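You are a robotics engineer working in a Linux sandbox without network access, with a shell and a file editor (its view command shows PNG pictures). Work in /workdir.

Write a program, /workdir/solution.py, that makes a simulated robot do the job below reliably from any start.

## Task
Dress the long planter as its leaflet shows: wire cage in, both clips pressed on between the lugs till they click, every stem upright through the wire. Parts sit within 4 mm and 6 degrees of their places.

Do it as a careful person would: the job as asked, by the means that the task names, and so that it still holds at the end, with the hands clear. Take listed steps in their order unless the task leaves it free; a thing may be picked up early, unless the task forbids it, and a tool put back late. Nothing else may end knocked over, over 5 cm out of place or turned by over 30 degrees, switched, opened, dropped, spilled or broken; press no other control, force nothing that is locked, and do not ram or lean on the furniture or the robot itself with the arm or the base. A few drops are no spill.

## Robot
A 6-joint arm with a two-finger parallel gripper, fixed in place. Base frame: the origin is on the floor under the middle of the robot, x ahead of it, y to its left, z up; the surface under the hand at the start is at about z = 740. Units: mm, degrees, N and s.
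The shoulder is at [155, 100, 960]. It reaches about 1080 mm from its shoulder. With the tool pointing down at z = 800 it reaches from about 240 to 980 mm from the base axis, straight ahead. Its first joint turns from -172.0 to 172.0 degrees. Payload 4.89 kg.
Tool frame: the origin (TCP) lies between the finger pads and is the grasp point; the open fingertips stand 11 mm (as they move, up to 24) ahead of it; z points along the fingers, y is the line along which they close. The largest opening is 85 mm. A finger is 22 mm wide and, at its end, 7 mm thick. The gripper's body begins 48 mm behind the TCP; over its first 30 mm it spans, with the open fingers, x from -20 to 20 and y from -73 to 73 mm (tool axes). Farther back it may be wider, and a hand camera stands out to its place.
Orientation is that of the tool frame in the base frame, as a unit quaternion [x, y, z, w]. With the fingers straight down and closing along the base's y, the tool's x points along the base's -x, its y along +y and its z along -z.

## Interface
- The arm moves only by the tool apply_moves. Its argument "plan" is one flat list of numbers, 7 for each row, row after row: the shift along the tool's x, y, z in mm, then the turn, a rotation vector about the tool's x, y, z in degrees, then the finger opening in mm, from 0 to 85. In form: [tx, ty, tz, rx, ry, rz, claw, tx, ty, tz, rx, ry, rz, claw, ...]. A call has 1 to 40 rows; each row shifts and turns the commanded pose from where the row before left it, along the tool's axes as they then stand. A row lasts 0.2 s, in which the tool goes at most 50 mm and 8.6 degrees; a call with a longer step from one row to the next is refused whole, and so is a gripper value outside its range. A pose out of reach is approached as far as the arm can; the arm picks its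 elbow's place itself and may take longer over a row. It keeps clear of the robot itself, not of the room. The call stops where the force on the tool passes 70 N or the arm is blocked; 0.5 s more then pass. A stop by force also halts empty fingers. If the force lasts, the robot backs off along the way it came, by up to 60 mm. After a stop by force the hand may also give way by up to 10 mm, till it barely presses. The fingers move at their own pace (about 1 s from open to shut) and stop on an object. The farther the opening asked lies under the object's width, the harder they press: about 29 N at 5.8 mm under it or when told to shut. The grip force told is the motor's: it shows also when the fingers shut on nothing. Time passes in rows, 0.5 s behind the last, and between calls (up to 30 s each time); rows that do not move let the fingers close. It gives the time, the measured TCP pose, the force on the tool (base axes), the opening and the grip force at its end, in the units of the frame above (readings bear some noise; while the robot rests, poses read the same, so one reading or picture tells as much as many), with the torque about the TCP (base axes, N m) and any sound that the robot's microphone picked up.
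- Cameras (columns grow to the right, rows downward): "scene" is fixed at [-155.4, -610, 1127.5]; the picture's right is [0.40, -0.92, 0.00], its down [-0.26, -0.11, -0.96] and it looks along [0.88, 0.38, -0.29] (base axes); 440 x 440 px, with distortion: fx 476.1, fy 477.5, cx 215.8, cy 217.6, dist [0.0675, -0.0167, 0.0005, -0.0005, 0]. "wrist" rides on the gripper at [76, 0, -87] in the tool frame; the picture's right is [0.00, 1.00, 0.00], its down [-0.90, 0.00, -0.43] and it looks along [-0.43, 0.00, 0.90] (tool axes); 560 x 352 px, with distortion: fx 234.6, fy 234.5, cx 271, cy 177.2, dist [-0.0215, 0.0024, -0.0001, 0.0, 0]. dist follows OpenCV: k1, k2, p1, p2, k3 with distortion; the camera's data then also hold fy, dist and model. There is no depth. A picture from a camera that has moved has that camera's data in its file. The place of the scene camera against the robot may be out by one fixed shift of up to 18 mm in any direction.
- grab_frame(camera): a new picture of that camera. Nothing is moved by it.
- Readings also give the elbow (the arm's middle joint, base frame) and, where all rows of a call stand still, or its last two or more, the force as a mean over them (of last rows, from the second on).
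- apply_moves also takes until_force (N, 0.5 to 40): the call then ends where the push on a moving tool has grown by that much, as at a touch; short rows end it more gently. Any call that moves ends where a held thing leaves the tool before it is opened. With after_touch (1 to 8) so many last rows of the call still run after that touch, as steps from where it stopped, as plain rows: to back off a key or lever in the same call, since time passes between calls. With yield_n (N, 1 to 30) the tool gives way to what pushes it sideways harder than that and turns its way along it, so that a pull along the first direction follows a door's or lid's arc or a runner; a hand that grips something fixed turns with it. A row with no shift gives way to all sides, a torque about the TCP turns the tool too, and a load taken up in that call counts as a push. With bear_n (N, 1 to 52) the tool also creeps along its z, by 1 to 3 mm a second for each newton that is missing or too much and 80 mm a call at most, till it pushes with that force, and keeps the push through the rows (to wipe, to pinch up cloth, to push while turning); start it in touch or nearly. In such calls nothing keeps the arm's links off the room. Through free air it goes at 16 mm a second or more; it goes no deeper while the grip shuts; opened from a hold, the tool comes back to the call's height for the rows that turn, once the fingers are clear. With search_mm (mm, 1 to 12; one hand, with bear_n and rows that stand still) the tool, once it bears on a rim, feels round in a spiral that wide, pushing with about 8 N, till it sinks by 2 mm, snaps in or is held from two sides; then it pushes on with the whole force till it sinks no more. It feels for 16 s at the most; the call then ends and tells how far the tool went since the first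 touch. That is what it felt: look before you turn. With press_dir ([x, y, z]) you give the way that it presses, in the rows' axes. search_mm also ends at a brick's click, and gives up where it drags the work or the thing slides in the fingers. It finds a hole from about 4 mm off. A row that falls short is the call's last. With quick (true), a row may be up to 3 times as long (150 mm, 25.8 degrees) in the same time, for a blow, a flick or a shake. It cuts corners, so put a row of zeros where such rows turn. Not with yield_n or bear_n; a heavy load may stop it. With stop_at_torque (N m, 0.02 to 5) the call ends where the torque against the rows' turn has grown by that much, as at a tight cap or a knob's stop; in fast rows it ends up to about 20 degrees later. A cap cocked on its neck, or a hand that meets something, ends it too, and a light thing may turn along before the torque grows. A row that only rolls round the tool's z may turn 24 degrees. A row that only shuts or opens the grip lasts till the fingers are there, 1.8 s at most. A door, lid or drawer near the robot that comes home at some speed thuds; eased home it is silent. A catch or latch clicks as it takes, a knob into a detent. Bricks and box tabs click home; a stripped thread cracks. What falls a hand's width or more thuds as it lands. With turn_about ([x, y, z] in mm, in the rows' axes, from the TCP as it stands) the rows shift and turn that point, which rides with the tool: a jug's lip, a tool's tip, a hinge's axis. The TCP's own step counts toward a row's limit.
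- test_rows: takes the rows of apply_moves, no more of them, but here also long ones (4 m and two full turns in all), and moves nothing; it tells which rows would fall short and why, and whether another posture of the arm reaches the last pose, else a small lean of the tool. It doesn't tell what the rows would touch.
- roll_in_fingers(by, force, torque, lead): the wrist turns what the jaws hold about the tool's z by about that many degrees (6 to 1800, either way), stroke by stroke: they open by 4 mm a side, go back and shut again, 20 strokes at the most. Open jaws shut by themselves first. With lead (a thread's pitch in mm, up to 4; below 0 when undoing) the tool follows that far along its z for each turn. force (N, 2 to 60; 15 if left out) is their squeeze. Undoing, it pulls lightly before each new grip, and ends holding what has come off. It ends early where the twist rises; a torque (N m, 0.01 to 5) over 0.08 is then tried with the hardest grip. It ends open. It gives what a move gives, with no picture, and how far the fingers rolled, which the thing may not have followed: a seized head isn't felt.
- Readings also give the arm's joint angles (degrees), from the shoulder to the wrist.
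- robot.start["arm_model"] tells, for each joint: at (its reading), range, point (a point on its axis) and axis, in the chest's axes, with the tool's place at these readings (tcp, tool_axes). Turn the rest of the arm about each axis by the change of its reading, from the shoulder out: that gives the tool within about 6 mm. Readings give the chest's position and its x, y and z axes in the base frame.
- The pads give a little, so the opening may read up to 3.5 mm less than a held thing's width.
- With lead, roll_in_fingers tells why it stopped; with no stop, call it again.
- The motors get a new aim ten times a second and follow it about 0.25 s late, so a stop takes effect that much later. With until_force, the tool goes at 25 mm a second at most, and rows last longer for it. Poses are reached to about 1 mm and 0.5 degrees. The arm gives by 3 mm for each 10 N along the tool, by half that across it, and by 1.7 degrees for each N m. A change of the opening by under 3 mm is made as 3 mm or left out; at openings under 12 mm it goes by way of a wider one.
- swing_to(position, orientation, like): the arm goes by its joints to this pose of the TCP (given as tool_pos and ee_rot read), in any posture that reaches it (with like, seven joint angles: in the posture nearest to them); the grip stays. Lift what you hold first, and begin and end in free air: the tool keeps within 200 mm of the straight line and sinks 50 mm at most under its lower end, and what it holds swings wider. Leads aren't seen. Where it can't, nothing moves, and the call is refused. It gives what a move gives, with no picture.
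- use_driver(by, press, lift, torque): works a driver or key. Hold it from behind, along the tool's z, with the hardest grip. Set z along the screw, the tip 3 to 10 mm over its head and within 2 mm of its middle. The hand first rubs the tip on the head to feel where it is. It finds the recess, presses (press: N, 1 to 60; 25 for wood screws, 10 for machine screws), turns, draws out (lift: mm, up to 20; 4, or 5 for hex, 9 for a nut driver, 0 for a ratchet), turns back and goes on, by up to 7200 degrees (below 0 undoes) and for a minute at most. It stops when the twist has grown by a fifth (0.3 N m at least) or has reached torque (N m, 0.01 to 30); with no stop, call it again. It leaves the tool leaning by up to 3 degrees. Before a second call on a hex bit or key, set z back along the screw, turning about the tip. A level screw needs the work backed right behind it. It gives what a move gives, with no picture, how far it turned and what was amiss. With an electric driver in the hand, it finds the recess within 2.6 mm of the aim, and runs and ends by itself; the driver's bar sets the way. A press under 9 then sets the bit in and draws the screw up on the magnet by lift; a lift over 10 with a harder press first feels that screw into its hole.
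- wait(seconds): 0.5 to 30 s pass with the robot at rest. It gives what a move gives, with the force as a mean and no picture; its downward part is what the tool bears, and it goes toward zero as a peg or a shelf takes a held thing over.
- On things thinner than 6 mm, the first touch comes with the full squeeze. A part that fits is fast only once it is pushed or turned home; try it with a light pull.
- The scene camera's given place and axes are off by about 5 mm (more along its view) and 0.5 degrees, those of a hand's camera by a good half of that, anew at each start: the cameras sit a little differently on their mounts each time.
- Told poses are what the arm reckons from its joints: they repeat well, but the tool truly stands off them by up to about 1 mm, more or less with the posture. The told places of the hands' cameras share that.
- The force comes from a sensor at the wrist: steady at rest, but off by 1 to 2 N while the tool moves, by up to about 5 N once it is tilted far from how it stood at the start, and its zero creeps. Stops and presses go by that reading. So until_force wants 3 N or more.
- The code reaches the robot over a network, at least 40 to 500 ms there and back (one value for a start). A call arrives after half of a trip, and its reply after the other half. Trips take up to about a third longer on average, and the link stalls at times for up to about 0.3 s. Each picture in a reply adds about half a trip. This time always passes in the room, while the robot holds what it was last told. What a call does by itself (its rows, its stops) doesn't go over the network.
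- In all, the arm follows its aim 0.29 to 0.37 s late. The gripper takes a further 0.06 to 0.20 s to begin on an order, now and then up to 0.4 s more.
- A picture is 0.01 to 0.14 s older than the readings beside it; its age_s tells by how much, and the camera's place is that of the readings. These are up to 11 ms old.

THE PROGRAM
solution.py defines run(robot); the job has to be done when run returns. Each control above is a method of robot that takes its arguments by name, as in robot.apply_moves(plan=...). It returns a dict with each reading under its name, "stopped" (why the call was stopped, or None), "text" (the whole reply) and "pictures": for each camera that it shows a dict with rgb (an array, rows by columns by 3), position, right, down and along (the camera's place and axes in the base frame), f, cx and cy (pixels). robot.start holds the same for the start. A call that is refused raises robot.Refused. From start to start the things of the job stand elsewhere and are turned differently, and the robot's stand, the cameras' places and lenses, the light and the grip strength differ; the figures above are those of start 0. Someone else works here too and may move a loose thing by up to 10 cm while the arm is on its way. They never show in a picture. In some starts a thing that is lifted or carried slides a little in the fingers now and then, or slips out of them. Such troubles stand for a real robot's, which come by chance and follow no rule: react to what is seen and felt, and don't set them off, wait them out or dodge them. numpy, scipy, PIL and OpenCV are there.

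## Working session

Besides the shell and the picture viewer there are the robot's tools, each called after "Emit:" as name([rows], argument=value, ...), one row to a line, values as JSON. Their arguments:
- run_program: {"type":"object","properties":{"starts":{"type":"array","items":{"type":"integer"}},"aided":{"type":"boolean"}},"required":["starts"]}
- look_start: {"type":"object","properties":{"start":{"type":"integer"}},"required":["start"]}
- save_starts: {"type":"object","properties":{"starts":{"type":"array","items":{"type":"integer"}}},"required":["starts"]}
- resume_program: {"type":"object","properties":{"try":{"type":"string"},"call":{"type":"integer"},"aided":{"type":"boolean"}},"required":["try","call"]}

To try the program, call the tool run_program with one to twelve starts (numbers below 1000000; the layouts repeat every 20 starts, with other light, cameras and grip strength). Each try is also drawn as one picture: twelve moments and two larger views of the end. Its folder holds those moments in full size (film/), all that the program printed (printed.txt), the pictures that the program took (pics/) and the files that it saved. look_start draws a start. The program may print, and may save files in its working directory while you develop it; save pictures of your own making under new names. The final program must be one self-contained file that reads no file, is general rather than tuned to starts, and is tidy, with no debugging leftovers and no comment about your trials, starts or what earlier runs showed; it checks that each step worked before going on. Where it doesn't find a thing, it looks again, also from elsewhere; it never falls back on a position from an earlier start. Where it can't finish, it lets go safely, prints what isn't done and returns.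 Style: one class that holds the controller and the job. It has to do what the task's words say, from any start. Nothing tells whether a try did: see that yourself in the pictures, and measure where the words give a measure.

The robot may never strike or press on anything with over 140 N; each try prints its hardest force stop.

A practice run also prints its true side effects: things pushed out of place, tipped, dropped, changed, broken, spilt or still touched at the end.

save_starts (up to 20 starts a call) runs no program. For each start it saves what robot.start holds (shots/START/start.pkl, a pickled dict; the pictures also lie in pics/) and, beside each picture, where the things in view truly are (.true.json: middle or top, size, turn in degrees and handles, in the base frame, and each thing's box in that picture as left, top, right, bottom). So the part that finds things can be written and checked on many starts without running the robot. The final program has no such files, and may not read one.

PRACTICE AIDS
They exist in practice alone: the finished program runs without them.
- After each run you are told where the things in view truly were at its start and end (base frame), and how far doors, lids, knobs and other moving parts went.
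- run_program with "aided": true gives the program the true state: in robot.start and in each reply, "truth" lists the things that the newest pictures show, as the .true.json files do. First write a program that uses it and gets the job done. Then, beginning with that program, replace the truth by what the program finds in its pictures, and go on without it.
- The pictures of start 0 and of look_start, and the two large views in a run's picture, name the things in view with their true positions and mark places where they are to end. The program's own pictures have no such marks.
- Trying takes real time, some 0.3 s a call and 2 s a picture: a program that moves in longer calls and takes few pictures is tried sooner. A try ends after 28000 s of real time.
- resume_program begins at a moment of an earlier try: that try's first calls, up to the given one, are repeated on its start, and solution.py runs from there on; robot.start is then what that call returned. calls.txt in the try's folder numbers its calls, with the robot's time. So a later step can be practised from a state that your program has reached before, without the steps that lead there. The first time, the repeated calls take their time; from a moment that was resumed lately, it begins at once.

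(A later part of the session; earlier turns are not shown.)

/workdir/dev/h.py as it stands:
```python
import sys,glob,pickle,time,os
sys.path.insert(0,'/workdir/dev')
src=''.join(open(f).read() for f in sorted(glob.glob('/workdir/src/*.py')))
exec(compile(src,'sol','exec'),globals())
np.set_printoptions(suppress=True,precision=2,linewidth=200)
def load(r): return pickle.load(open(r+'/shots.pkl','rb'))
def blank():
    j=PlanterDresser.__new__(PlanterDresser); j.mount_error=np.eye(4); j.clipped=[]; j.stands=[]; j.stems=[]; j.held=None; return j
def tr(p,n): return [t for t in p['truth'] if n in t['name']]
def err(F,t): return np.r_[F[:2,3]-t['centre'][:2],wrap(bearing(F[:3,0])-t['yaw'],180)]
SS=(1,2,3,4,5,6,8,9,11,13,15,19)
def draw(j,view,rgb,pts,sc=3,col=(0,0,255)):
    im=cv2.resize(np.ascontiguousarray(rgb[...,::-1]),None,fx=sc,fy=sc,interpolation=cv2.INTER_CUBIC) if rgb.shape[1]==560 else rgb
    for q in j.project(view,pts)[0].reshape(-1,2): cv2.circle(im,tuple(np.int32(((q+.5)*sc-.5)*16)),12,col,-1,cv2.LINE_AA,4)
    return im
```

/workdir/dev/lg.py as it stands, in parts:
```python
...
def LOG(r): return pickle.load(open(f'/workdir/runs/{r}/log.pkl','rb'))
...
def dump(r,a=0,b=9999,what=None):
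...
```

Emit:
run_program(starts=[20,21,22,23,24,25,26,27,28,29,30,31], aided=true)

```text
start 20: the program ran to its end; ended at 1325 s after 478 calls; force stops 0; side effects: none; picture: runs/022_start20/film.png
truly, at the start (base frame, mm): long planter middle [653.0, -328.0, 783.0], turned -149.0 degrees; wire cage middle [509.0, -208.0, 790.0], turned -135.0 degrees; tall pink dahlia middle [722.0, -39.0, 845.0], turned -136.0 degrees; tall orange ranunculus middle [767.0, -86.0, 833.0], turned -136.0 degrees; tall orange ranunculus middle [429.0, -480.0, 833.0], turned -137.0 degrees; tall green sprig middle [814.0, -135.0, 845.0], turned -136.0 degrees; tall green sprig middle [476.0, -530.0, 845.0], turned -137.0 degrees; short white ranunculus middle [785.0, -189.0, 819.0], turned -136.0 degrees; short white ranunculus middle [533.0, -502.0, 819.0], turned -137.0 degrees; short white ranunculus middle [744.0, -148.0, 819.0], turned -136.0 degrees; short white ranunculus middle [493.0, -459.0, 819.0], turned -137.0 degrees; short red rose middle [704.0, -105.0, 813.0], turned -136.0 degrees; short red rose middle [453.0, -417.0, 813.0], turned -137.0 degrees; short red rose middle [663.0, -64.0, 813.0], turned -136.0 degrees; short red rose middle [414.0, -375.0, 813.0], turned -137.0 degrees; rim clip middle [626.0, -17.0, 756.0], turned -42.0 degrees
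truly, at the end (base frame, mm): long planter middle [653.0, -328.0, 783.0], turned -149.0 degrees; wire cage middle [653.0, -327.0, 796.0], turned -149.0 degrees; tall pink dahlia middle [651.0, -322.0, 845.0], turned -133.0 degrees; tall orange ranunculus middle [689.0, -299.0, 833.0], turned 125.0 degrees; tall orange ranunculus middle [612.0, -345.0, 833.0], turned -70.0 degrees; tall green sprig middle [727.0, -278.0, 845.0], turned 150.0 degrees; tall green sprig middle [574.0, -369.0, 845.0], turned -132.0 degrees; short white ranunculus middle [656.0, -376.0, 819.0], turned 91.0 degrees; short white ranunculus middle [695.0, -353.0, 819.0], turned 70.0 degrees; short white ranunculus middle [612.0, -301.0, 819.0], turned -68.0 degrees; short white ranunculus middle [651.0, -278.0, 819.0], turned -45.0 degrees; short red rose middle [733.0, -330.0, 813.0], turned -150.0 degrees; short red rose middle [573.0, -324.0, 813.0], turned -137.0 degrees; short red rose middle [617.0, -399.0, 813.0], turned -55.0 degrees; short red rose middle [689.0, -255.0, 813.0], turned -165.0 degrees; rim clip middle [563.0, -381.0, 831.0], turned -150.0 degrees
The planter is dressed. 478 calls 1324.8 cpu 123 real 1119

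start 21: the program ran to its end; ended at 1446 s after 500 calls; force stops 0; side effects: none; picture: runs/022_start21/film.png
truly, at the start (base frame, mm): long planter middle [635.0, -335.0, 783.0], turned -127.0 degrees; wire cage middle [516.0, -211.0, 790.0], turned -126.0 degrees; tall pink dahlia middle [726.0, -76.0, 845.0], turned -138.0 degrees; tall orange ranunculus middle [769.0, -124.0, 833.0], turned -138.0 degrees; tall orange ranunculus middle [439.0, -499.0, 833.0], turned -140.0 degrees; tall green sprig middle [815.0, -174.0, 845.0], turned -138.0 degrees; tall green sprig middle [482.0, -551.0, 845.0], turned -140.0 degrees; short white ranunculus middle [783.0, -228.0, 819.0], turned -138.0 degrees; short white ranunculus middle [541.0, -526.0, 819.0], turned -140.0 degrees; short white ranunculus middle [745.0, -185.0, 819.0], turned -138.0 degrees; short white ranunculus middle [504.0, -482.0, 819.0], turned -140.0 degrees; short red rose middle [706.0, -141.0, 813.0], turned -138.0 degrees; short red rose middle [467.0, -437.0, 813.0], turned -140.0 degrees; short red rose middle [667.0, -98.0, 813.0], turned -138.0 degrees; short red rose middle [429.0, -393.0, 813.0], turned -140.0 degrees; rim clip middle [646.0, -34.0, 756.0], turned -32.0 degrees
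truly, at the end (base frame, mm): long planter middle [636.0, -335.0, 783.0], turned -127.0 degrees; wire cage middle [636.0, -334.0, 796.0], turned -127.0 degrees; tall pink dahlia middle [632.0, -330.0, 845.0], turned -131.0 degrees; tall orange ranunculus middle [605.0, -367.0, 833.0], turned 2.0 degrees; tall orange ranunculus middle [659.0, -294.0, 833.0], turned 113.0 degrees; tall green sprig middle [576.0, -402.0, 845.0], turned 36.0 degrees; tall green sprig middle [686.0, -260.0, 845.0], turned 165.0 degrees; short white ranunculus middle [684.0, -343.0, 819.0], turned 137.0 degrees; short white ranunculus middle [657.0, -379.0, 819.0], turned -156.0 degrees; short white ranunculus middle [589.0, -326.0, 819.0], turned -6.0 degrees; short white ranunculus middle [616.0, -290.0, 819.0], turned -23.0 degrees; short red rose middle [710.0, -307.0, 813.0], turned 134.0 degrees; short red rose middle [642.0, -254.0, 813.0], turned -159.0 degrees; short red rose middle [630.0, -415.0, 813.0], turned -32.0 degrees; short red rose middle [561.0, -363.0, 813.0], turned -110.0 degrees; rim clip middle [572.0, -419.0, 831.0], turned -127.0 degrees
The planter is dressed. 500 calls 1445.7 cpu 158 real 1256

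start 22: the program ran to its end; ended at 1747 s after 687 calls; force stops 0; side effects: none; picture: runs/022_start22/film.png
truly, at the start (base frame, mm): long planter middle [652.0, -310.0, 783.0], turned -135.0 degrees; wire cage middle [522.0, -217.0, 790.0], turned -145.0 degrees; tall pink dahlia middle [781.0, -99.0, 845.0], turned -136.0 degrees; tall orange ranunculus middle [826.0, -144.0, 833.0], turned -136.0 degrees; tall orange ranunculus middle [503.0, -539.0, 833.0], turned -122.0 degrees; tall green sprig middle [874.0, -193.0, 845.0], turned -136.0 degrees; tall green sprig middle [560.0, -576.0, 845.0], turned -122.0 degrees; short white ranunculus middle [845.0, -248.0, 819.0], turned -136.0 degrees; short white ranunculus middle [608.0, -534.0, 819.0], turned -122.0 degrees; short white ranunculus middle [804.0, -207.0, 819.0], turned -135.0 degrees; short white ranunculus middle [559.0, -503.0, 819.0], turned -122.0 degrees; short red rose middle [763.0, -165.0, 813.0], turned -136.0 degrees; short red rose middle [510.0, -472.0, 813.0], turned -122.0 degrees; short red rose middle [723.0, -124.0, 813.0], turned -135.0 degrees; short red rose middle [461.0, -441.0, 813.0], turned -122.0 degrees; rim clip middle [638.0, -18.0, 756.0], turned -43.0 degrees
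truly, at the end (base frame, mm): long planter middle [652.0, -310.0, 783.0], turned -135.0 degrees; wire cage middle [652.0, -308.0, 796.0], turned -134.0 degrees; tall pink dahlia middle [647.0, -303.0, 845.0], turned -132.0 degrees; tall orange ranunculus middle [617.0, -337.0, 833.0], turned -45.0 degrees; tall orange ranunculus middle [680.0, -274.0, 833.0], turned 100.0 degrees; tall green sprig middle [587.0, -368.0, 845.0], turned -67.0 degrees; tall green sprig middle [712.0, -241.0, 845.0], turned -173.0 degrees; short white ranunculus middle [605.0, -295.0, 819.0], turned -61.0 degrees; short white ranunculus middle [699.0, -323.0, 819.0], turned -166.0 degrees; short white ranunculus middle [668.0, -355.0, 819.0], turned -177.0 degrees; short white ranunculus middle [637.0, -262.0, 819.0], turned -67.0 degrees; short red rose middle [731.0, -291.0, 813.0], turned 138.0 degrees; short red rose middle [668.0, -231.0, 813.0], turned -123.0 degrees; short red rose middle [636.0, -387.0, 813.0], turned -12.0 degrees; short red rose middle [574.0, -327.0, 813.0], turned -101.0 degrees; rim clip middle [578.0, -384.0, 831.0], turned -135.0 degrees
The planter is dressed. 687 calls 1746.7 cpu 228 real 1582

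start 23: the program ran to its end; ended at 1788 s after 700 calls; force stops 0; side effects: none; picture: runs/022_start23/film.png
truly, at the start (base frame, mm): long planter middle [642.0, -338.0, 783.0], turned -123.0 degrees; wire cage middle [515.0, -207.0, 790.0], turned -136.0 degrees; tall pink dahlia middle [722.0, -47.0, 845.0], turned -130.0 degrees; tall orange ranunculus middle [771.0, -88.0, 833.0], turned -130.0 degrees; tall orange ranunculus middle [423.0, -489.0, 833.0], turned -131.0 degrees; tall green sprig middle [823.0, -132.0, 845.0], turned -130.0 degrees; tall green sprig middle [474.0, -534.0, 845.0], turned -131.0 degrees; short white ranunculus middle [799.0, -189.0, 819.0], turned -130.0 degrees; short white ranunculus middle [528.0, -500.0, 819.0], turned -131.0 degrees; short white ranunculus middle [755.0, -152.0, 819.0], turned -130.0 degrees; short white ranunculus middle [484.0, -462.0, 819.0], turned -131.0 degrees; short red rose middle [710.0, -114.0, 813.0], turned -130.0 degrees; short red rose middle [440.0, -424.0, 813.0], turned -131.0 degrees; short red rose middle [666.0, -77.0, 813.0], turned -130.0 degrees; short red rose middle [396.0, -386.0, 813.0], turned -131.0 degrees; rim clip middle [634.0, -25.0, 756.0], turned -48.0 degrees
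truly, at the end (base frame, mm): long planter middle [642.0, -338.0, 783.0], turned -123.0 degrees; wire cage middle [642.0, -337.0, 796.0], turned -123.0 degrees; tall pink dahlia middle [641.0, -331.0, 845.0], turned -117.0 degrees; tall orange ranunculus middle [618.0, -382.0, 833.0], turned -2.0 degrees; tall orange ranunculus middle [666.0, -306.0, 833.0], turned 177.0 degrees; tall green sprig middle [594.0, -402.0, 844.0], turned -9.0 degrees; tall green sprig middle [495.0, -228.0, 746.0], turned 139.0 degrees; short white ranunculus middle [661.0, -382.0, 819.0], turned -152.0 degrees; short white ranunculus middle [565.0, -310.0, 824.0], turned 33.0 degrees; short white ranunculus middle [546.0, -310.0, 824.0], turned 57.0 degrees; short white ranunculus middle [593.0, -333.0, 819.0], turned -82.0 degrees; short red rose middle [710.0, -114.0, 813.0], turned -130.0 degrees; short red rose middle [440.0, -424.0, 813.0], turned -131.0 degrees; short red rose middle [666.0, -77.0, 813.0], turned -130.0 degrees; short red rose middle [396.0, -386.0, 813.0], turned -131.0 degrees; rim clip middle [586.0, -426.0, 831.0], turned -123.0 degrees
CAP 700 calls 1787.6 cpu 298 real 1708

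start 24: the program ran to its end; ended at 1233 s after 481 calls; force stops 0; side effects: none; picture: runs/022_start24/film.png
truly, at the start (base frame, mm): long planter middle [641.0, -329.0, 783.0], turned -150.0 degrees; wire cage middle [518.0, -206.0, 790.0], turned -135.0 degrees; tall pink dahlia middle [754.0, -72.0, 845.0], turned -141.0 degrees; tall orange ranunculus middle [794.0, -122.0, 833.0], turned -141.0 degrees; tall orange ranunculus middle [418.0, -496.0, 833.0], turned -138.0 degrees; tall green sprig middle [836.0, -175.0, 845.0], turned -141.0 degrees; tall green sprig middle [463.0, -546.0, 845.0], turned -138.0 degrees; short white ranunculus middle [802.0, -227.0, 819.0], turned -141.0 degrees; short white ranunculus middle [521.0, -520.0, 819.0], turned -138.0 degrees; short white ranunculus middle [766.0, -181.0, 819.0], turned -141.0 degrees; short white ranunculus middle [483.0, -477.0, 819.0], turned -138.0 degrees; short red rose middle [729.0, -136.0, 813.0], turned -141.0 degrees; short red rose middle [444.0, -433.0, 813.0], turned -138.0 degrees; short red rose middle [693.0, -90.0, 813.0], turned -141.0 degrees; short red rose middle [405.0, -390.0, 813.0], turned -138.0 degrees; rim clip middle [651.0, -35.0, 756.0], turned -36.0 degrees
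truly, at the end (base frame, mm): long planter middle [641.0, -329.0, 783.0], turned -150.0 degrees; wire cage middle [641.0, -328.0, 796.0], turned -150.0 degrees; tall pink dahlia middle [637.0, -324.0, 845.0], turned -137.0 degrees; tall orange ranunculus middle [677.0, -301.0, 833.0], turned 111.0 degrees; tall orange ranunculus middle [600.0, -346.0, 833.0], turned -36.0 degrees; tall green sprig middle [716.0, -279.0, 845.0], turned -143.0 degrees; tall green sprig middle [561.0, -368.0, 845.0], turned -78.0 degrees; short white ranunculus middle [643.0, -377.0, 819.0], turned 6.0 degrees; short white ranunculus middle [682.0, -355.0, 819.0], turned 76.0 degrees; short white ranunculus middle [638.0, -279.0, 819.0], turned -77.0 degrees; short white ranunculus middle [600.0, -301.0, 819.0], turned 4.0 degrees; short red rose middle [603.0, -400.0, 813.0], turned -54.0 degrees; short red rose middle [560.0, -325.0, 813.0], turned -147.0 degrees; short red rose middle [721.0, -332.0, 813.0], turned 113.0 degrees; short red rose middle [677.0, -258.0, 813.0], turned -167.0 degrees; rim clip middle [550.0, -381.0, 831.0], turned -150.0 degrees
The planter is dressed. 481 calls 1232.9 cpu 135 real 1110

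start 25: the program ran to its end; ended at 397 s after 200 calls; force stops 0; side effects: fp clip0 on the floor; picture: runs/022_start25/film.png
truly, at the start (base frame, mm): long planter middle [614.0, -308.0, 783.0], turned -137.0 degrees; wire cage middle [518.0, -206.0, 790.0], turned -135.0 degrees; tall pink dahlia middle [724.0, -76.0, 845.0], turned -134.0 degrees; tall orange ranunculus middle [770.0, -121.0, 833.0], turned -134.0 degrees; tall orange ranunculus middle [435.0, -486.0, 833.0], turned -143.0 degrees; tall green sprig middle [819.0, -169.0, 845.0], turned -134.0 degrees; tall green sprig middle [476.0, -541.0, 845.0], turned -143.0 degrees; short white ranunculus middle [792.0, -224.0, 819.0], turned -134.0 degrees; short white ranunculus middle [536.0, -519.0, 819.0], turned -143.0 degrees; short white ranunculus middle [750.0, -184.0, 819.0], turned -134.0 degrees; short white ranunculus middle [501.0, -473.0, 819.0], turned -143.0 degrees; short red rose middle [708.0, -143.0, 813.0], turned -134.0 degrees; short red rose middle [466.0, -426.0, 813.0], turned -143.0 degrees; short red rose middle [666.0, -103.0, 813.0], turned -134.0 degrees; short red rose middle [431.0, -380.0, 813.0], turned -143.0 degrees; rim clip middle [646.0, -18.0, 756.0], turned -38.0 degrees
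truly, at the end (base frame, mm): long planter middle [614.0, -308.0, 783.0], turned -137.0 degrees; wire cage middle [614.0, -307.0, 796.0], turned -138.0 degrees; tall pink dahlia middle [724.0, -76.0, 845.0], turned -134.0 degrees; tall orange ranunculus middle [770.0, -121.0, 833.0], turned -134.0 degrees; tall orange ranunculus middle [435.0, -486.0, 833.0], turned -143.0 degrees; tall green sprig middle [819.0, -169.0, 845.0], turned -134.0 degrees; tall green sprig middle [476.0, -541.0, 845.0], turned -143.0 degrees; short white ranunculus middle [792.0, -224.0, 819.0], turned -134.0 degrees; short white ranunculus middle [536.0, -519.0, 819.0], turned -143.0 degrees; short white ranunculus middle [750.0, -184.0, 819.0], turned -134.0 degrees; short white ranunculus middle [501.0, -473.0, 819.0], turned -143.0 degrees; short red rose middle [708.0, -143.0, 813.0], turned -134.0 degrees; short red rose middle [466.0, -426.0, 813.0], turned -143.0 degrees; short red rose middle [666.0, -103.0, 813.0], turned -134.0 degrees; short red rose middle [431.0, -380.0, 813.0], turned -143.0 degrees; rim clip middle [537.0, -379.0, 831.0], turned -137.0 degrees
Not done: the second clip; finding the planter; all stems. 200 calls 397.1 cpu 79 real 477

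start 26: the program ran to its end; ended at 1629 s after 700 calls; force stops 0; side effects: none; picture: runs/022_start26/film.png
truly, at the start (base frame, mm): long planter middle [651.0, -316.0, 783.0], turned -128.0 degrees; wire cage middle [511.0, -190.0, 790.0], turned -133.0 degrees; tall pink dahlia middle [739.0, -48.0, 845.0], turned -135.0 degrees; tall orange ranunculus middle [785.0, -94.0, 833.0], turned -135.0 degrees; tall orange ranunculus middle [452.0, -493.0, 833.0], turned -145.0 degrees; tall green sprig middle [833.0, -142.0, 845.0], turned -135.0 degrees; tall green sprig middle [490.0, -549.0, 845.0], turned -145.0 degrees; short white ranunculus middle [805.0, -197.0, 819.0], turned -135.0 degrees; short white ranunculus middle [551.0, -530.0, 819.0], turned -145.0 degrees; short white ranunculus middle [764.0, -156.0, 819.0], turned -135.0 degrees; short white ranunculus middle [518.0, -482.0, 819.0], turned -145.0 degrees; short red rose middle [722.0, -115.0, 813.0], turned -135.0 degrees; short red rose middle [485.0, -434.0, 813.0], turned -145.0 degrees; short red rose middle [681.0, -74.0, 813.0], turned -135.0 degrees; short red rose middle [452.0, -386.0, 813.0], turned -145.0 degrees; rim clip middle [655.0, -29.0, 756.0], turned -42.0 degrees
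truly, at the end (base frame, mm): long planter middle [651.0, -316.0, 783.0], turned -128.0 degrees; wire cage middle [653.0, -316.0, 796.0], turned -128.0 degrees; tall pink dahlia middle [660.0, -313.0, 845.0], turned -134.0 degrees; tall orange ranunculus middle [627.0, -345.0, 833.0], turned -3.0 degrees; tall orange ranunculus middle [685.0, -276.0, 833.0], turned 102.0 degrees; tall green sprig middle [596.0, -391.0, 845.0], turned 16.0 degrees; tall green sprig middle [714.0, -250.0, 845.0], turned -142.0 degrees; short white ranunculus middle [674.0, -356.0, 818.0], turned -26.0 degrees; short white ranunculus middle [701.0, -320.0, 819.0], turned -161.0 degrees; short white ranunculus middle [613.0, -308.0, 818.0], turned -4.0 degrees; short white ranunculus middle [639.0, -277.0, 818.0], turned -49.0 degrees; short red rose middle [729.0, -285.0, 813.0], turned 143.0 degrees; short red rose middle [629.0, -364.0, 809.0], turned -171.0 degrees; short red rose middle [646.0, -391.0, 813.0], turned -25.0 degrees; short red rose middle [580.0, -349.0, 813.0], turned -16.0 degrees; rim clip middle [586.0, -398.0, 831.0], turned -129.0 degrees
CAP 700 calls 1629.1 cpu 210 real 1481

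start 27: the program ran to its end; ended at 1328 s after 461 calls; force stops 0; side effects: none; picture: runs/022_start27/film.png
truly, at the start (base frame, mm): long planter middle [650.0, -313.0, 783.0], turned -135.0 degrees; wire cage middle [522.0, -208.0, 790.0], turned -134.0 degrees; tall pink dahlia middle [744.0, -56.0, 845.0], turned -139.0 degrees; tall orange ranunculus middle [786.0, -105.0, 833.0], turned -139.0 degrees; tall orange ranunculus middle [475.0, -496.0, 833.0], turned -141.0 degrees; tall green sprig middle [830.0, -157.0, 845.0], turned -139.0 degrees; tall green sprig middle [518.0, -549.0, 845.0], turned -141.0 degrees; short white ranunculus middle [797.0, -209.0, 819.0], turned -139.0 degrees; short white ranunculus middle [577.0, -526.0, 819.0], turned -141.0 degrees; short white ranunculus middle [760.0, -165.0, 819.0], turned -139.0 degrees; short white ranunculus middle [541.0, -481.0, 819.0], turned -141.0 degrees; short red rose middle [722.0, -121.0, 813.0], turned -139.0 degrees; short red rose middle [504.0, -435.0, 813.0], turned -141.0 degrees; short red rose middle [684.0, -77.0, 813.0], turned -139.0 degrees; short red rose middle [468.0, -390.0, 813.0], turned -141.0 degrees; rim clip middle [640.0, -1.0, 756.0], turned -52.0 degrees
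truly, at the end (base frame, mm): long planter middle [650.0, -313.0, 783.0], turned -135.0 degrees; wire cage middle [650.0, -312.0, 796.0], turned -135.0 degrees; tall pink dahlia middle [646.0, -307.0, 845.0], turned -132.0 degrees; tall orange ranunculus middle [679.0, -276.0, 833.0], turned 110.0 degrees; tall orange ranunculus middle [615.0, -340.0, 833.0], turned -14.0 degrees; tall green sprig middle [709.0, -246.0, 845.0], turned 165.0 degrees; tall green sprig middle [584.0, -370.0, 845.0], turned -71.0 degrees; short white ranunculus middle [635.0, -266.0, 819.0], turned -140.0 degrees; short white ranunculus middle [666.0, -357.0, 819.0], turned 73.0 degrees; short white ranunculus middle [695.0, -328.0, 819.0], turned -168.0 degrees; short white ranunculus middle [605.0, -296.0, 819.0], turned 12.0 degrees; short red rose middle [729.0, -295.0, 813.0], turned -140.0 degrees; short red rose middle [572.0, -329.0, 813.0], turned -122.0 degrees; short red rose middle [633.0, -391.0, 813.0], turned -44.0 degrees; short red rose middle [668.0, -234.0, 813.0], turned -151.0 degrees; rim clip middle [575.0, -387.0, 831.0], turned -135.0 degrees
The planter is dressed. 461 calls 1328.1 cpu 131 real 1107

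start 28: the program ran to its end; ended at 1636 s after 595 calls; force stops 0; side effects: none; picture: runs/022_start28/film.png
truly, at the start (base frame, mm): long planter middle [628.0, -322.0, 783.0], turned -125.0 degrees; wire cage middle [527.0, -202.0, 790.0], turned -133.0 degrees; tall pink dahlia middle [738.0, -46.0, 845.0], turned -142.0 degrees; tall orange ranunculus middle [778.0, -96.0, 833.0], turned -142.0 degrees; tall orange ranunculus middle [419.0, -496.0, 833.0], turned -138.0 degrees; tall green sprig middle [820.0, -150.0, 845.0], turned -142.0 degrees; tall green sprig middle [465.0, -547.0, 845.0], turned -138.0 degrees; short white ranunculus middle [785.0, -201.0, 819.0], turned -142.0 degrees; short white ranunculus middle [523.0, -520.0, 819.0], turned -138.0 degrees; short white ranunculus middle [749.0, -155.0, 819.0], turned -142.0 degrees; short white ranunculus middle [483.0, -477.0, 819.0], turned -138.0 degrees; short red rose middle [713.0, -110.0, 813.0], turned -142.0 degrees; short red rose middle [444.0, -434.0, 813.0], turned -138.0 degrees; short red rose middle [677.0, -64.0, 813.0], turned -142.0 degrees; short red rose middle [405.0, -391.0, 813.0], turned -138.0 degrees; rim clip middle [650.0, -23.0, 756.0], turned -42.0 degrees
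truly, at the end (base frame, mm): long planter middle [628.0, -322.0, 783.0], turned -125.0 degrees; wire cage middle [628.0, -320.0, 796.0], turned -126.0 degrees; tall pink dahlia middle [623.0, -316.0, 845.0], turned -131.0 degrees; tall orange ranunculus middle [597.0, -354.0, 833.0], turned -2.0 degrees; tall orange ranunculus middle [649.0, -280.0, 833.0], turned 177.0 degrees; tall green sprig middle [571.0, -391.0, 845.0], turned -91.0 degrees; tall green sprig middle [677.0, -244.0, 845.0], turned -93.0 degrees; short white ranunculus middle [650.0, -364.0, 819.0], turned -18.0 degrees; short white ranunculus middle [676.0, -328.0, 819.0], turned -145.0 degrees; short white ranunculus middle [579.0, -313.0, 819.0], turned -14.0 degrees; short white ranunculus middle [606.0, -276.0, 819.0], turned -32.0 degrees; short red rose middle [623.0, -401.0, 813.0], turned 63.0 degrees; short red rose middle [632.0, -240.0, 813.0], turned -137.0 degrees; short red rose middle [702.0, -291.0, 813.0], turned 138.0 degrees; short red rose middle [553.0, -350.0, 813.0], turned -108.0 degrees; rim clip middle [567.0, -408.0, 831.0], turned -125.0 degrees
The planter is dressed. 595 calls 1636.1 cpu 182 real 1407

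start 29: the program ran to its end; ended at 288 s after 128 calls; force stops 0; side effects: none; picture: runs/022_start29/film.png
truly, at the start (base frame, mm): long planter middle [660.0, -334.0, 783.0], turned -146.0 degrees; wire cage middle [505.0, -198.0, 790.0], turned -136.0 degrees; tall pink dahlia middle [724.0, -43.0, 845.0], turned -131.0 degrees; tall orange ranunculus middle [772.0, -85.0, 833.0], turned -131.0 degrees; tall orange ranunculus middle [418.0, -491.0, 833.0], turned -136.0 degrees; tall green sprig middle [824.0, -129.0, 845.0], turned -131.0 degrees; tall green sprig middle [465.0, -540.0, 845.0], turned -136.0 degrees; short white ranunculus middle [800.0, -186.0, 819.0], turned -131.0 degrees; short white ranunculus middle [522.0, -511.0, 819.0], turned -136.0 degrees; short white ranunculus middle [756.0, -149.0, 819.0], turned -131.0 degrees; short white ranunculus middle [482.0, -470.0, 819.0], turned -136.0 degrees; short red rose middle [712.0, -111.0, 813.0], turned -131.0 degrees; short red rose middle [441.0, -428.0, 813.0], turned -136.0 degrees; short red rose middle [668.0, -73.0, 813.0], turned -131.0 degrees; short red rose middle [401.0, -386.0, 813.0], turned -136.0 degrees; rim clip middle [634.0, -22.0, 756.0], turned -44.0 degrees
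truly, at the end (base frame, mm): long planter middle [660.0, -334.0, 783.0], turned -146.0 degrees; wire cage middle [660.0, -333.0, 796.0], turned -146.0 degrees; tall pink dahlia middle [724.0, -43.0, 845.0], turned -131.0 degrees; tall orange ranunculus middle [772.0, -85.0, 833.0], turned -131.0 degrees; tall orange ranunculus middle [418.0, -491.0, 833.0], turned -136.0 degrees; tall green sprig middle [824.0, -129.0, 845.0], turned -131.0 degrees; tall green sprig middle [465.0, -540.0, 845.0], turned -136.0 degrees; short white ranunculus middle [800.0, -186.0, 819.0], turned -131.0 degrees; short white ranunculus middle [522.0, -511.0, 819.0], turned -136.0 degrees; short white ranunculus middle [756.0, -149.0, 819.0], turned -131.0 degrees; short white ranunculus middle [482.0, -470.0, 819.0], turned -136.0 degrees; short red rose middle [712.0, -111.0, 813.0], turned -131.0 degrees; short red rose middle [441.0, -428.0, 813.0], turned -136.0 degrees; short red rose middle [668.0, -73.0, 813.0], turned -131.0 degrees; short red rose middle [401.0, -386.0, 813.0], turned -136.0 degrees; rim clip middle [181.0, 103.0, 53.0], turned 38.0 degrees
Not done: the second clip; finding the planter; all stems. 128 calls 288.2 cpu 62 real 388

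start 30: the program ran to its end; ended at 1331 s after 483 calls; force stops 0; side effects: none; picture: runs/022_start30/film.png
truly, at the start (base frame, mm): long planter middle [652.0, -313.0, 783.0], turned -137.0 degrees; wire cage middle [515.0, -197.0, 790.0], turned -136.0 degrees; tall pink dahlia middle [728.0, -37.0, 845.0], turned -132.0 degrees; tall orange ranunculus middle [776.0, -80.0, 833.0], turned -132.0 degrees; tall orange ranunculus middle [443.0, -468.0, 833.0], turned -134.0 degrees; tall green sprig middle [826.0, -126.0, 845.0], turned -132.0 degrees; tall green sprig middle [492.0, -515.0, 845.0], turned -134.0 degrees; short white ranunculus middle [800.0, -183.0, 819.0], turned -132.0 degrees; short white ranunculus middle [547.0, -485.0, 819.0], turned -134.0 degrees; short white ranunculus middle [757.0, -144.0, 819.0], turned -132.0 degrees; short white ranunculus middle [506.0, -444.0, 819.0], turned -134.0 degrees; short red rose middle [714.0, -104.0, 813.0], turned -132.0 degrees; short red rose middle [464.0, -404.0, 813.0], turned -134.0 degrees; short red rose middle [671.0, -65.0, 813.0], turned -132.0 degrees; short red rose middle [422.0, -363.0, 813.0], turned -134.0 degrees; rim clip middle [639.0, -15.0, 756.0], turned -40.0 degrees
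truly, at the end (base frame, mm): long planter middle [652.0, -313.0, 783.0], turned -137.0 degrees; wire cage middle [652.0, -312.0, 796.0], turned -137.0 degrees; tall pink dahlia middle [647.0, -308.0, 845.0], turned -131.0 degrees; tall orange ranunculus middle [682.0, -276.0, 833.0], turned 118.0 degrees; tall orange ranunculus middle [616.0, -340.0, 833.0], turned -10.0 degrees; tall green sprig middle [716.0, -247.0, 845.0], turned -124.0 degrees; tall green sprig middle [584.0, -370.0, 845.0], turned -121.0 degrees; short white ranunculus middle [639.0, -265.0, 819.0], turned -83.0 degrees; short white ranunculus middle [698.0, -329.0, 819.0], turned 100.0 degrees; short white ranunculus middle [666.0, -359.0, 819.0], turned 77.0 degrees; short white ranunculus middle [606.0, -296.0, 819.0], turned 44.0 degrees; short red rose middle [731.0, -298.0, 813.0], turned -140.0 degrees; short red rose middle [573.0, -327.0, 813.0], turned -92.0 degrees; short red rose middle [633.0, -390.0, 813.0], turned -39.0 degrees; short red rose middle [671.0, -234.0, 813.0], turned -150.0 degrees; rim clip middle [575.0, -385.0, 831.0], turned -136.0 degrees
The planter is dressed. 483 calls 1331.2 cpu 130 real 1117

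start 31: the program ran to its end; ended at 1596 s after 700 calls; force stops 0; side effects: none; picture: runs/022_start31/film.png
truly, at the start (base frame, mm): long planter middle [620.0, -329.0, 783.0], turned -135.0 degrees; wire cage middle [516.0, -191.0, 790.0], turned -135.0 degrees; tall pink dahlia middle [749.0, -122.0, 845.0], turned -132.0 degrees; tall orange ranunculus middle [796.0, -165.0, 833.0], turned -132.0 degrees; tall orange ranunculus middle [424.0, -477.0, 833.0], turned -130.0 degrees; tall green sprig middle [847.0, -211.0, 845.0], turned -132.0 degrees; tall green sprig middle [476.0, -521.0, 845.0], turned -130.0 degrees; short white ranunculus middle [821.0, -267.0, 819.0], turned -132.0 degrees; short white ranunculus middle [530.0, -486.0, 819.0], turned -130.0 degrees; short white ranunculus middle [778.0, -228.0, 819.0], turned -132.0 degrees; short white ranunculus middle [485.0, -449.0, 819.0], turned -130.0 degrees; short red rose middle [735.0, -189.0, 813.0], turned -132.0 degrees; short red rose middle [441.0, -411.0, 813.0], turned -130.0 degrees; short red rose middle [692.0, -150.0, 813.0], turned -132.0 degrees; short red rose middle [396.0, -374.0, 813.0], turned -130.0 degrees; rim clip middle [647.0, -32.0, 756.0], turned -70.0 degrees
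truly, at the end (base frame, mm): long planter middle [620.0, -329.0, 783.0], turned -135.0 degrees; wire cage middle [621.0, -329.0, 796.0], turned -135.0 degrees; tall pink dahlia middle [617.0, -324.0, 845.0], turned -131.0 degrees; tall orange ranunculus middle [586.0, -357.0, 833.0], turned 15.0 degrees; tall orange ranunculus middle [649.0, -294.0, 833.0], turned 108.0 degrees; tall green sprig middle [555.0, -389.0, 845.0], turned -102.0 degrees; tall green sprig middle [681.0, -263.0, 845.0], turned -145.0 degrees; short white ranunculus middle [668.0, -344.0, 819.0], turned 137.0 degrees; short white ranunculus middle [636.0, -376.0, 819.0], turned 106.0 degrees; short white ranunculus middle [574.0, -314.0, 819.0], turned -7.0 degrees; short white ranunculus middle [607.0, -282.0, 819.0], turned -17.0 degrees; short red rose middle [699.0, -312.0, 813.0], turned 138.0 degrees; short red rose middle [441.0, -411.0, 813.0], turned -130.0 degrees; short red rose middle [604.0, -408.0, 813.0], turned -31.0 degrees; short red rose middle [397.0, -374.0, 813.0], turned -130.0 degrees; rim clip middle [546.0, -404.0, 831.0], turned -136.0 degrees
CAP 700 calls 1596.2 cpu 386 real 1663
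```

```bash
cd /workdir; for s in 25 29; do echo == $s; cut -c1-260 runs/022_start$s/out.txt | head -40; done; echo; cut -c1-200 runs/022_start20/out.txt | sed -n '8,60p'
```

```text
== 25
find planter 0.68 3.7
find cage 0.38 1.4
planter 0.55 0.4
cage hold [-0.6 -0.8  0.4  0.1  0.   0.3] 0.59
cage z 1.2
find planter 0.73 0.7
cage [-0.1 -0.1  5.5]
stems sdwrwrooswrwr
find planter 0.73 0.4
find clip 0.64 3.3
the first clip: the arm was stopped: stopped in row 10: the held thing left the tool; the commanded pose is now the measured one
find planter 0.73 0.2
find clip 0.62 3.1
[0.56 0.5 0.57] (0,0) 13.2 (0,1.2) 4.0 pressed 1 2.6 [-1.   0.1  1.4]
find planter 0.73 0.2
find clip 0.18 6.7
find clip 0.35 4.5
find clip 0.39 3.5
find clip 0.18 4.6
find clip 0.38 8.4
find clip 0.10 23.5
find clip 0.35 8.4
find clip 0.14 13.0
find clip 0.34 13.4
find clip 0.17 4.5
the second clip: the clip is not to be found
find planter 0.72 0.4
find clip 0.18 5.7
find clip 0.36 5.3
find clip 0.34 5.7
find clip 0.37 6.1
find clip 0.17 7.1
find clip 0.34 10.8
find clip 0.15 32.5
find clip 0.12 10.5
find clip 0.33 12.9
find clip 0.19 4.8
the second clip: the clip is not to be found
find planter 0.73 0.3
find clip 0.35 9.7
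== 29
find planter 0.72 2.5
find cage 0.39 1.1
planter 0.59 0.3
cage hold [ 0.4 -0.5  1.   0.4  0.2 -0. ] 0.59
cage z 2.0
find planter 0.77 0.3
cage [ 0.4 -0.7  5.5]
stems rsdwowrosrrww
find planter 0.77 0.1
find clip 0.70 0.8
the first clip: the arm was stopped: stopped in row 9: the held thing left the tool; the commanded pose is now the measured one
find planter 0.77 0.0
find clip 0.67 4.9
[0.60 0.2 0.75] (0,0) 0.8 pressed 1 -0.5 [-2.3  3.9  3.1]
find planter 0.75 0.2
find clip 0.04 13.3
the second clip: the clip is not to be found
find planter 0.76 0.1
find clip 0.04 14.2
the second clip: the clip is not to be found
find planter 0.76 0.1
find clip 0.04 13.3
the second clip: the clip is not to be found
find planter 0.76 0.3
find clip 0.04 13.2
the second clip: the clip is not to be found
Not done: the second clip; finding the planter; all stems.

stems srwdowrsrrwow
find planter 0.77 0.6
find clip 0.73 1.5
[0.61 0.4 0.69] (0,0) 1.0 pressed 1 -0.2 [-0.5 -0.4  2.2]
find planter 0.76 0.3
find clip 0.69 6.4
[0.58 0.3 0.60] (0,0) 10.8 (0,1.2) 12.2 (0,-1.2) 1.1 pressed 1 -0.2 [-2.6  0.9  2.7]
find planter 0.84 1.1
d 45 room 21 gauge 1.4 [0.8 0.2] -0.6 [0.45 0.5 0.60] room 18 0/0 [ 1.1 -0.7  0.2] [0.34 0.2 0.68] => d 2 [ 0.6 -1.1] 3.0 -101 True
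o 45 room 20 gauge 1.4 [ 1.5 -0.2] -0.4 [0.44 0.5 0.67] room 12 180/4 [-0.7  0.5  0.3] [0.34 0.2 0.70] => o 2 [-1.3 -0.8] 3.4 -74 True
o 45 room 14 gauge 1.4 [1.5 0. ] -0.2 [0.42 0.5 0.63] room 12 0/4 [1.  0.6 0.4] [0.32 0.1 0.65] => o 2 [1.9 0.7] 4.6 -110 True
s 45 room 20 gauge 1.2 [ 1.2 -0.5] -0.2 [0.32 0.7 0.74] room 9 0/0 [ 0.2 -0.7  0.3] [0.34 0.5 0.65] => s 2 [ 0.6 -1.6] 2.6 -99 True
s 35 room 3 gauge 1.2 [1.2 0.8] -0.8 [0.39 0.6 0.69] room 5 0/0 [-0.6  0.7  1.7] [0.38 0.2 0.70] => s 2 [-1.1  0.7] 4.6 -86 True
w 45 room 20 gauge 1.5 [ 0.  -0.5] -0.3 [0.39 0.5 0.54] room 12 0/0 [-0.3  0.4  0.2] [0.30 0.4 0.56] => w 2 [-1.8  1.1] 3.3 67 True
w 45 room 20 gauge 1.5 [ 1.  -0.2] -0.3 [0.31 0.4 0.51] room 3 270/8 [0.1 0.5 0.5] [0.28 0.5 0.65] => w 2 [1.  0.2] 4.1 -105 True
w 45 room 21 gauge 1.5 [-0.8 -0.2] -0.3 [0.34 0.2 0.59] room -2 60/8 [ 0.5  1.  -0. ] [0.30 0.4 0.61] => w 2 [-0.9  2.6] 1.7 72 True
w 65 room 20 gauge 1.7 [ 1. -1.] -0.1 [0.32 0.6 0.47] room 3 270/8 [ 0.3 -0.1  0.4] [0.24 0.4 0.63] => w 4 [-0.3 -3.2] 1.5 -93 True
r 48 room 21 gauge 1.6 [ 0.5 -0.5] 0.1 [0.27 0.8 0.61] room 4 120/4 [-0.6  0.5  0.7] [0.24 0.4 0.48] => r 2 [-2.   1.6] 2.7 61 True
r 55 room 85 gauge 1.7 [-0.2  0.2] -0.2 [0.24 0.7 0.48] room 6 0/4 [ 1.3 -0.2  0.7] [0.25 0.4 0.52] => r 2 [0.4 0.9] 2.3 102 True
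r 55 room 31 gauge 1.7 [-1.5  0. ] -0.3 [0.25 0.5 0.53] room 7 270/8 [ 0.5 -1.1  0.6] [0.19 0.6 0.69] => r 4 [ 0.9 -3. ] 1.9 -111 True
r 55 room 58 gauge 1.7 [ 0.8 -0.2] -0.4 [0.28 1.4 0.59] room 7 270/8 [-0.6  0.3  0.4] [0.21 0.9 0.56] => r 3 [ 0.4 -0.1] 4.1 -97 True
[0.20 0.2 0.52] => d 2 [ 0.9 -1.6] 2.8 -101 True
[0.21 0.5 0.59] => o 2 [-1.7  0.1] 4.0 -73 True
[0.20 0.5 0.55] => o 2 [ 2.5 -0.1] 4.4 -116 True
[0.21 0.3 0.44] => s 2 [ 0.2 -1.8] 2.3 -96 True
[0.23 0.1 0.57] => s 2 [ 1.  -0.5] 4.0 -95 True
[0.20 0.5 0.62] => w 2 [-0.7  0.7] 3.0 80 True
[0.24 0.4 0.56] => w 2 [ 0.9 -0.6] 3.5 -109 True
[0.19 0.6 0.51] => w 2 [1. 2.] 2.1 108 True
[0.21 0.4 0.60] => w 3 [ 0.6 -2.4] 2.3 -102 True
[0.18 0.1 0.43] => r 2 [-1.7  2.2] 2.3 56 True
[0.20 0.1 0.52] => r 2 [0.5 0.9] 2.5 99 True
[0.20 0.5 0.70] => r 2 [ 1.7 -2.4] 2.3 -117 True
[0.21 0.4 0.57] => r 3 [0.7 0.6] 4.6 -98 True
The planter is dressed.
```

```bash
cd /workdir && for s in 25 29; do python3 - <<E
exec(open('/workdir/dev/lg.py').read())
L=LOG('022_start$s'); i=next(i for i,e in enumerate(L) if 'held' in (e['stopped'] or ''))
dump('022_start$s',i-3,i+8,'clip')
print([e['time_s'] for e in L[i-3:i+2]])
E
done | cut -c1-250; grep -c "held thing" runs/022*/out.txt; grep -n "held thing" runs/022*/out.txt | cut -c1-220
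```

```text
 54 travel<pick_up<take_clip<set_clip<<lam uvz  463.9  443.2  862.7 r   6 s 20 F[ 0 -1  0] g46.4   [470 444 756] y-38 t0
 55 snap<pick_up<take_clip<set_clip<<lambd [470 444 756] y-38 t0
 56 feel<pick_up<take_clip<set_clip<<lambd uvz  463.6  443.3  783.0 r   6 s 20 F[ 1 -1  0] g46.4   [470 444 756] y-38 t0
 57 grip<pick_up<take_clip<set_clip<<lambd uvz  463.6  443.3  783.1 r   7 s 20 F[ 0 -1  2] g28.0   [470 444 757] y-38 t0
 58 travel<set_clip<<lambda><persist<dress uvz  512.2  359.1 1008.5 r -19 s 20 F[1 0 0] g0.0 stopped in row 10: the held thing left the tool; the command heard: thud, thud, thud [173 443 123] y-46 t24
 59 grip<let_go<put_down<persist<dress     uvz  512.2  359.2 1008.6 r -19 s 20 F[1 0 0] g14.8   [304 430   7] y71 t90
 60 let_go<put_down<persist<dress          uvz  503.8  362.0 1032.1 r -19 s 20 F[ 0 -1 -1] g14.8   [304 430   7] y71 t90
 61 let_go<put_down<persist<dress          uvz  504.1  361.7 1087.7 r -19 s 20 F[ 0 -1  0] g14.8   [304 430   7] y71 t90
 62 travel<look<find<locate_planter<set_cl uvz  704.3  216.6  989.3 r  -0 s 14 F[0 1 0] g14.8   [304 430   7] y71 t90
 63 snap<look<find<locate_planter<set_clip [304 430   7] y71 t90
 64 travel<look<overviews<sightings<find<t uvz  571.3  219.3 1197.2 r  -0 s  2 F[0 0 0] g14.8   [304 430   7] y71 t90
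 65 snap<look<overviews<sightings<find<tak [304 430   7] y71 t90
[None, 132.6, 134.2, 136.9, 138.3]
 54 travel<pick_up<take_clip<set_clip<<lam uvz  457.6  432.7  862.2 r   1 s 20 F[0 0 1] g46.5   [464 433 756] y-44 t0
 55 snap<pick_up<take_clip<set_clip<<lambd [464 433 756] y-44 t0
 56 feel<pick_up<take_clip<set_clip<<lambd uvz  457.7  432.4  782.8 r   1 s 20 F[0 0 0] g46.5   [464 433 756] y-44 t0
 57 grip<pick_up<take_clip<set_clip<<lambd uvz  457.7  432.4  782.8 r   1 s 20 F[-1  0  1] g28.0   [463 432 756] y-44 t0
 58 travel<set_clip<<lambda><persist<dress uvz  497.3  380.2 1007.8 r -17 s 20 F[0 0 0] g0.0 stopped in row 9: the held thing left the tool; the commande heard: thud, thud [ 67 285 146] y80 t38
 59 grip<let_go<put_down<persist<dress     uvz  497.4  380.0 1007.8 r -17 s 20 F[0 0 0] g14.8   [ 55 201  53] y38 t90
 60 let_go<put_down<persist<dress          uvz  489.0  382.7 1031.1 r -17 s 20 F[0 0 0] g14.8   [ 55 201  53] y38 t90
 61 let_go<put_down<persist<dress          uvz  488.8  382.9 1086.5 r -17 s 20 F[-1  0  0] g14.8   [ 55 201  53] y38 t90
 62 travel<look<find<locate_planter<set_cl uvz  755.7  230.2  990.0 r  -0 s 14 F[0 0 0] g14.8   [ 55 201  53] y38 t90
 63 snap<look<find<locate_planter<set_clip [ 55 201  53] y38 t90
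 64 travel<look<overviews<sightings<find<t uvz  571.0  219.1 1197.4 r  -0 s  2 F[0 0 0] g14.8   [ 55 201  53] y38 t90
 65 snap<look<overviews<sightings<find<tak [ 55 201  53] y38 t90
[None, 140.3, 141.8, 144.4, 145.7]
runs/022_start20/out.txt:0
runs/022_start21/out.txt:0
runs/022_start22/out.txt:0
runs/022_start23/out.txt:1
runs/022_start24/out.txt:0
runs/022_start25/out.txt:1
runs/022_start26/out.txt:1
runs/022_start27/out.txt:0
runs/022_start28/out.txt:0
runs/022_start29/out.txt:1
runs/022_start30/out.txt:0
runs/022_start31/out.txt:0
runs/022_start23/out.txt:11:the first clip: the arm was stopped: stopped in row 7: the held thing left the tool; the commanded pose is now the measured one
runs/022_start25/out.txt:11:the first clip: the arm was stopped: stopped in row 10: the held thing left the tool; the commanded pose is now the measured one
runs/022_start26/out.txt:34:r 55 room 47 gauge 1.6 [-0.2 -1.2] -0.5 [0.21 0.8 0.52] room 5 300/8 [-1.4  2.6 57.3] gauge 1.6 [-34.5   1. ] -6.6 the red stem at 67.5, -39: the arm was stopped: stopped in row 13: the held t
runs/022_start29/out.txt:11:the first clip: the arm was stopped: stopped in row 9: the held thing left the tool; the commanded pose is now the measured one
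```

```bash
cd /workdir && for s in 23 26 31; do echo == $s; cut -c1-230 runs/022_start$s/out.txt | grep -v "^find" | sed -n '7,200p' | grep -n "" | grep -v "True$" | head -24; done
```

```text
== 23
1:[0.60 0.1 0.61] (0,0) 4.4 pressed 1 1.8 [-1.4  2.5  1.2]
2:[0.55 0.1 0.52] (0,0) 1.4 pressed 1 0.1 [-2.9  0.3  2.8]
6:s 45 room 20 gauge 1.2 [ 1.  -0.8] 2.2 [0.27 0.3 0.57] room 12 0/0 [-0.1  0.5  2.2] [0.42 0.1 0.62] => s 5 [-6.  -2.6] 1.7 -74 False
7:reset True 9 s 45 room 10 [ 0.2  0.3 -0.1] the sprig stem at 90, 0: the stem is not in its cell
8:s 35 room 4 gauge 1.1 [-1.  -1.5] -0.3 [0.40 0.9 0.69] room 6 0/0 [-0.7  1.5 83.8] gauge 1.1 [0.2 0.2] -0.1 [0.41 0.4 0.70] room 6 0/0 [ 0.2  0.9 83.7] gauge 1.1 [0.5 1. ] 0.2 [0.40 0.4 0.73] room 6 0/0 [-0.7  1.3 83.5] the sprig 
9:stems doowrwrrrww
10:the sprig stem at 90, 0: no sprig stem is to be found
11:stems doowrwrrrww
12:the sprig stem at 90, 0: no sprig stem is to be found
13:stems doowrwrrrww
14:the sprig stem at -90, 0: no sprig stem is to be found
15:stems doowrwrrrww
16:the sprig stem at -90, 0: no sprig stem is to be found
17:stems doowrwrrwrw
18:the sprig stem at -90, 0: no sprig stem is to be found
19:stems doowrwrrrww
20:the sprig stem at -90, 0: no sprig stem is to be found
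21:stems doowrwrrwrw
23:w 45 room 20 gauge 1.1 [-37.8  -0.5] -0.5 [0.33 0.0 0.55] room 10 240/8 [ 1.1 -0.5 -0.4] the white stem at 22.5, -39: the stem is not in its cell
24:w 45 room 20 gauge 1.1 [-38.5  -1.2] -0.4 [0.31 0.2 0.57] room 10 240/8 [ 0.5 -0.7  0. ] the white stem at 22.5, -39: the stem is not in its cell
25:w 45 room 22 the white stem at 22.5, -39: something is in the way of the stem
26:w 55 room 9 gauge 1.4 [ 0.  -1.2] -0.4 [0.30 0.6 0.52] room 9 240/8 [0.1 0.1 0.5] the white stem at 22.5, -39: the stem is not in its cell
27:stems doowrrrr
28:the white stem at -22.5, 39: no white stem is to be found
== 26
1:[0.44 0.4 0.47] (0,0) 1.5 pressed 1 -1.1 [-3.4  1.   4.3]
10:w 45 room 20 gauge 1.2 [-1.5 -0.5] 1.1 [0.22 0.5 0.42] room 3 240/8 [ 0.  -0.9 -0. ] the white stem at -22.5, -39: the stem is not in its cell
11:stems doosswwwrrrr
12:the white stem at -22.5, -39: no white stem is to be found
13:stems doosswwwrrrr
14:the white stem at -22.5, -39: no white stem is to be found
15:stems doosswwwrrrr
16:the white stem at -22.5, -39: no white stem is to be found
19:r 55 room 31 gauge 1.6 [-0.5  0.2] -0.5 [0.21 0.4 0.54] room 6 300/8 [-0.5  0.2  0.4] the red stem at 67.5, -39: the stem is not in its cell
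20:r 55 room 47 gauge 1.6 [-0.2 -1.2] -0.5 [0.21 0.8 0.52] room 5 300/8 [-1.4  2.6 57.3] gauge 1.6 [-34.5   1. ] -6.6 the red stem at 67.5, -39: the arm was stopped: stopped in row 13: the held thing left the tool; the commanded pose
21:stems doosswwwrr
22:the red stem at 67.5, -39: no red stem is to be found
23:stems doosswwwrr
24:the red stem at 67.5, -39: no red stem is to be found
25:stems doosswwwrr
26:the red stem at -67.5, -39: no red stem is to be found
27:stems doosswwwrr
28:the red stem at -67.5, -39: no red stem is to be found
29:CAP
== 31
1:[0.56 0.6 0.61] (0,0) 10.9 (0,1.2) 12.7 (0,-1.2) 1.0 pressed 1 -0.3 [-3.  -0.9  1.8]
3:o 45 room 20 gauge 1.5 [ 2.8 -0.5] -0.6 [0.37 0.7 0.59] room 12 0/4 [-1.5  1.4  0.2] [0.30 0.3 0.53] => o 4 [-3.7  4.2] 7.9 -46 False
14:r 55 room 31 gap 14.7
15:the red stem at 67.5, -39: the fingers missed the stem
16:stems doosswwwwrr
17:the red stem at 67.5, -39: no red stem is to be found
18:stems doosswwwwrr
19:the red stem at 67.5, -39: no red stem is to be found
20:stems doosswwwwrr
21:the red stem at 67.5, -39: no red stem is to be found
22:stems doosswwwwrr
23:the red stem at -67.5, -39: no red stem is to be found
24:stems doosswwwwrr
25:the red stem at -67.5, -39: no red stem is to be found
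26:stems doosswwwwrr
27:the red stem at -67.5, -39: no red stem is to be found
28:stems doosswwwwrr
29:the red stem at -67.5, -39: no red stem is to be found
30:the dahlia stem at 0, 0: the stem is not in its cell
31:stems oosswwwwrr
32:the dahlia stem at 0, 0: no dahlia stem is to be found
33:CAP
```

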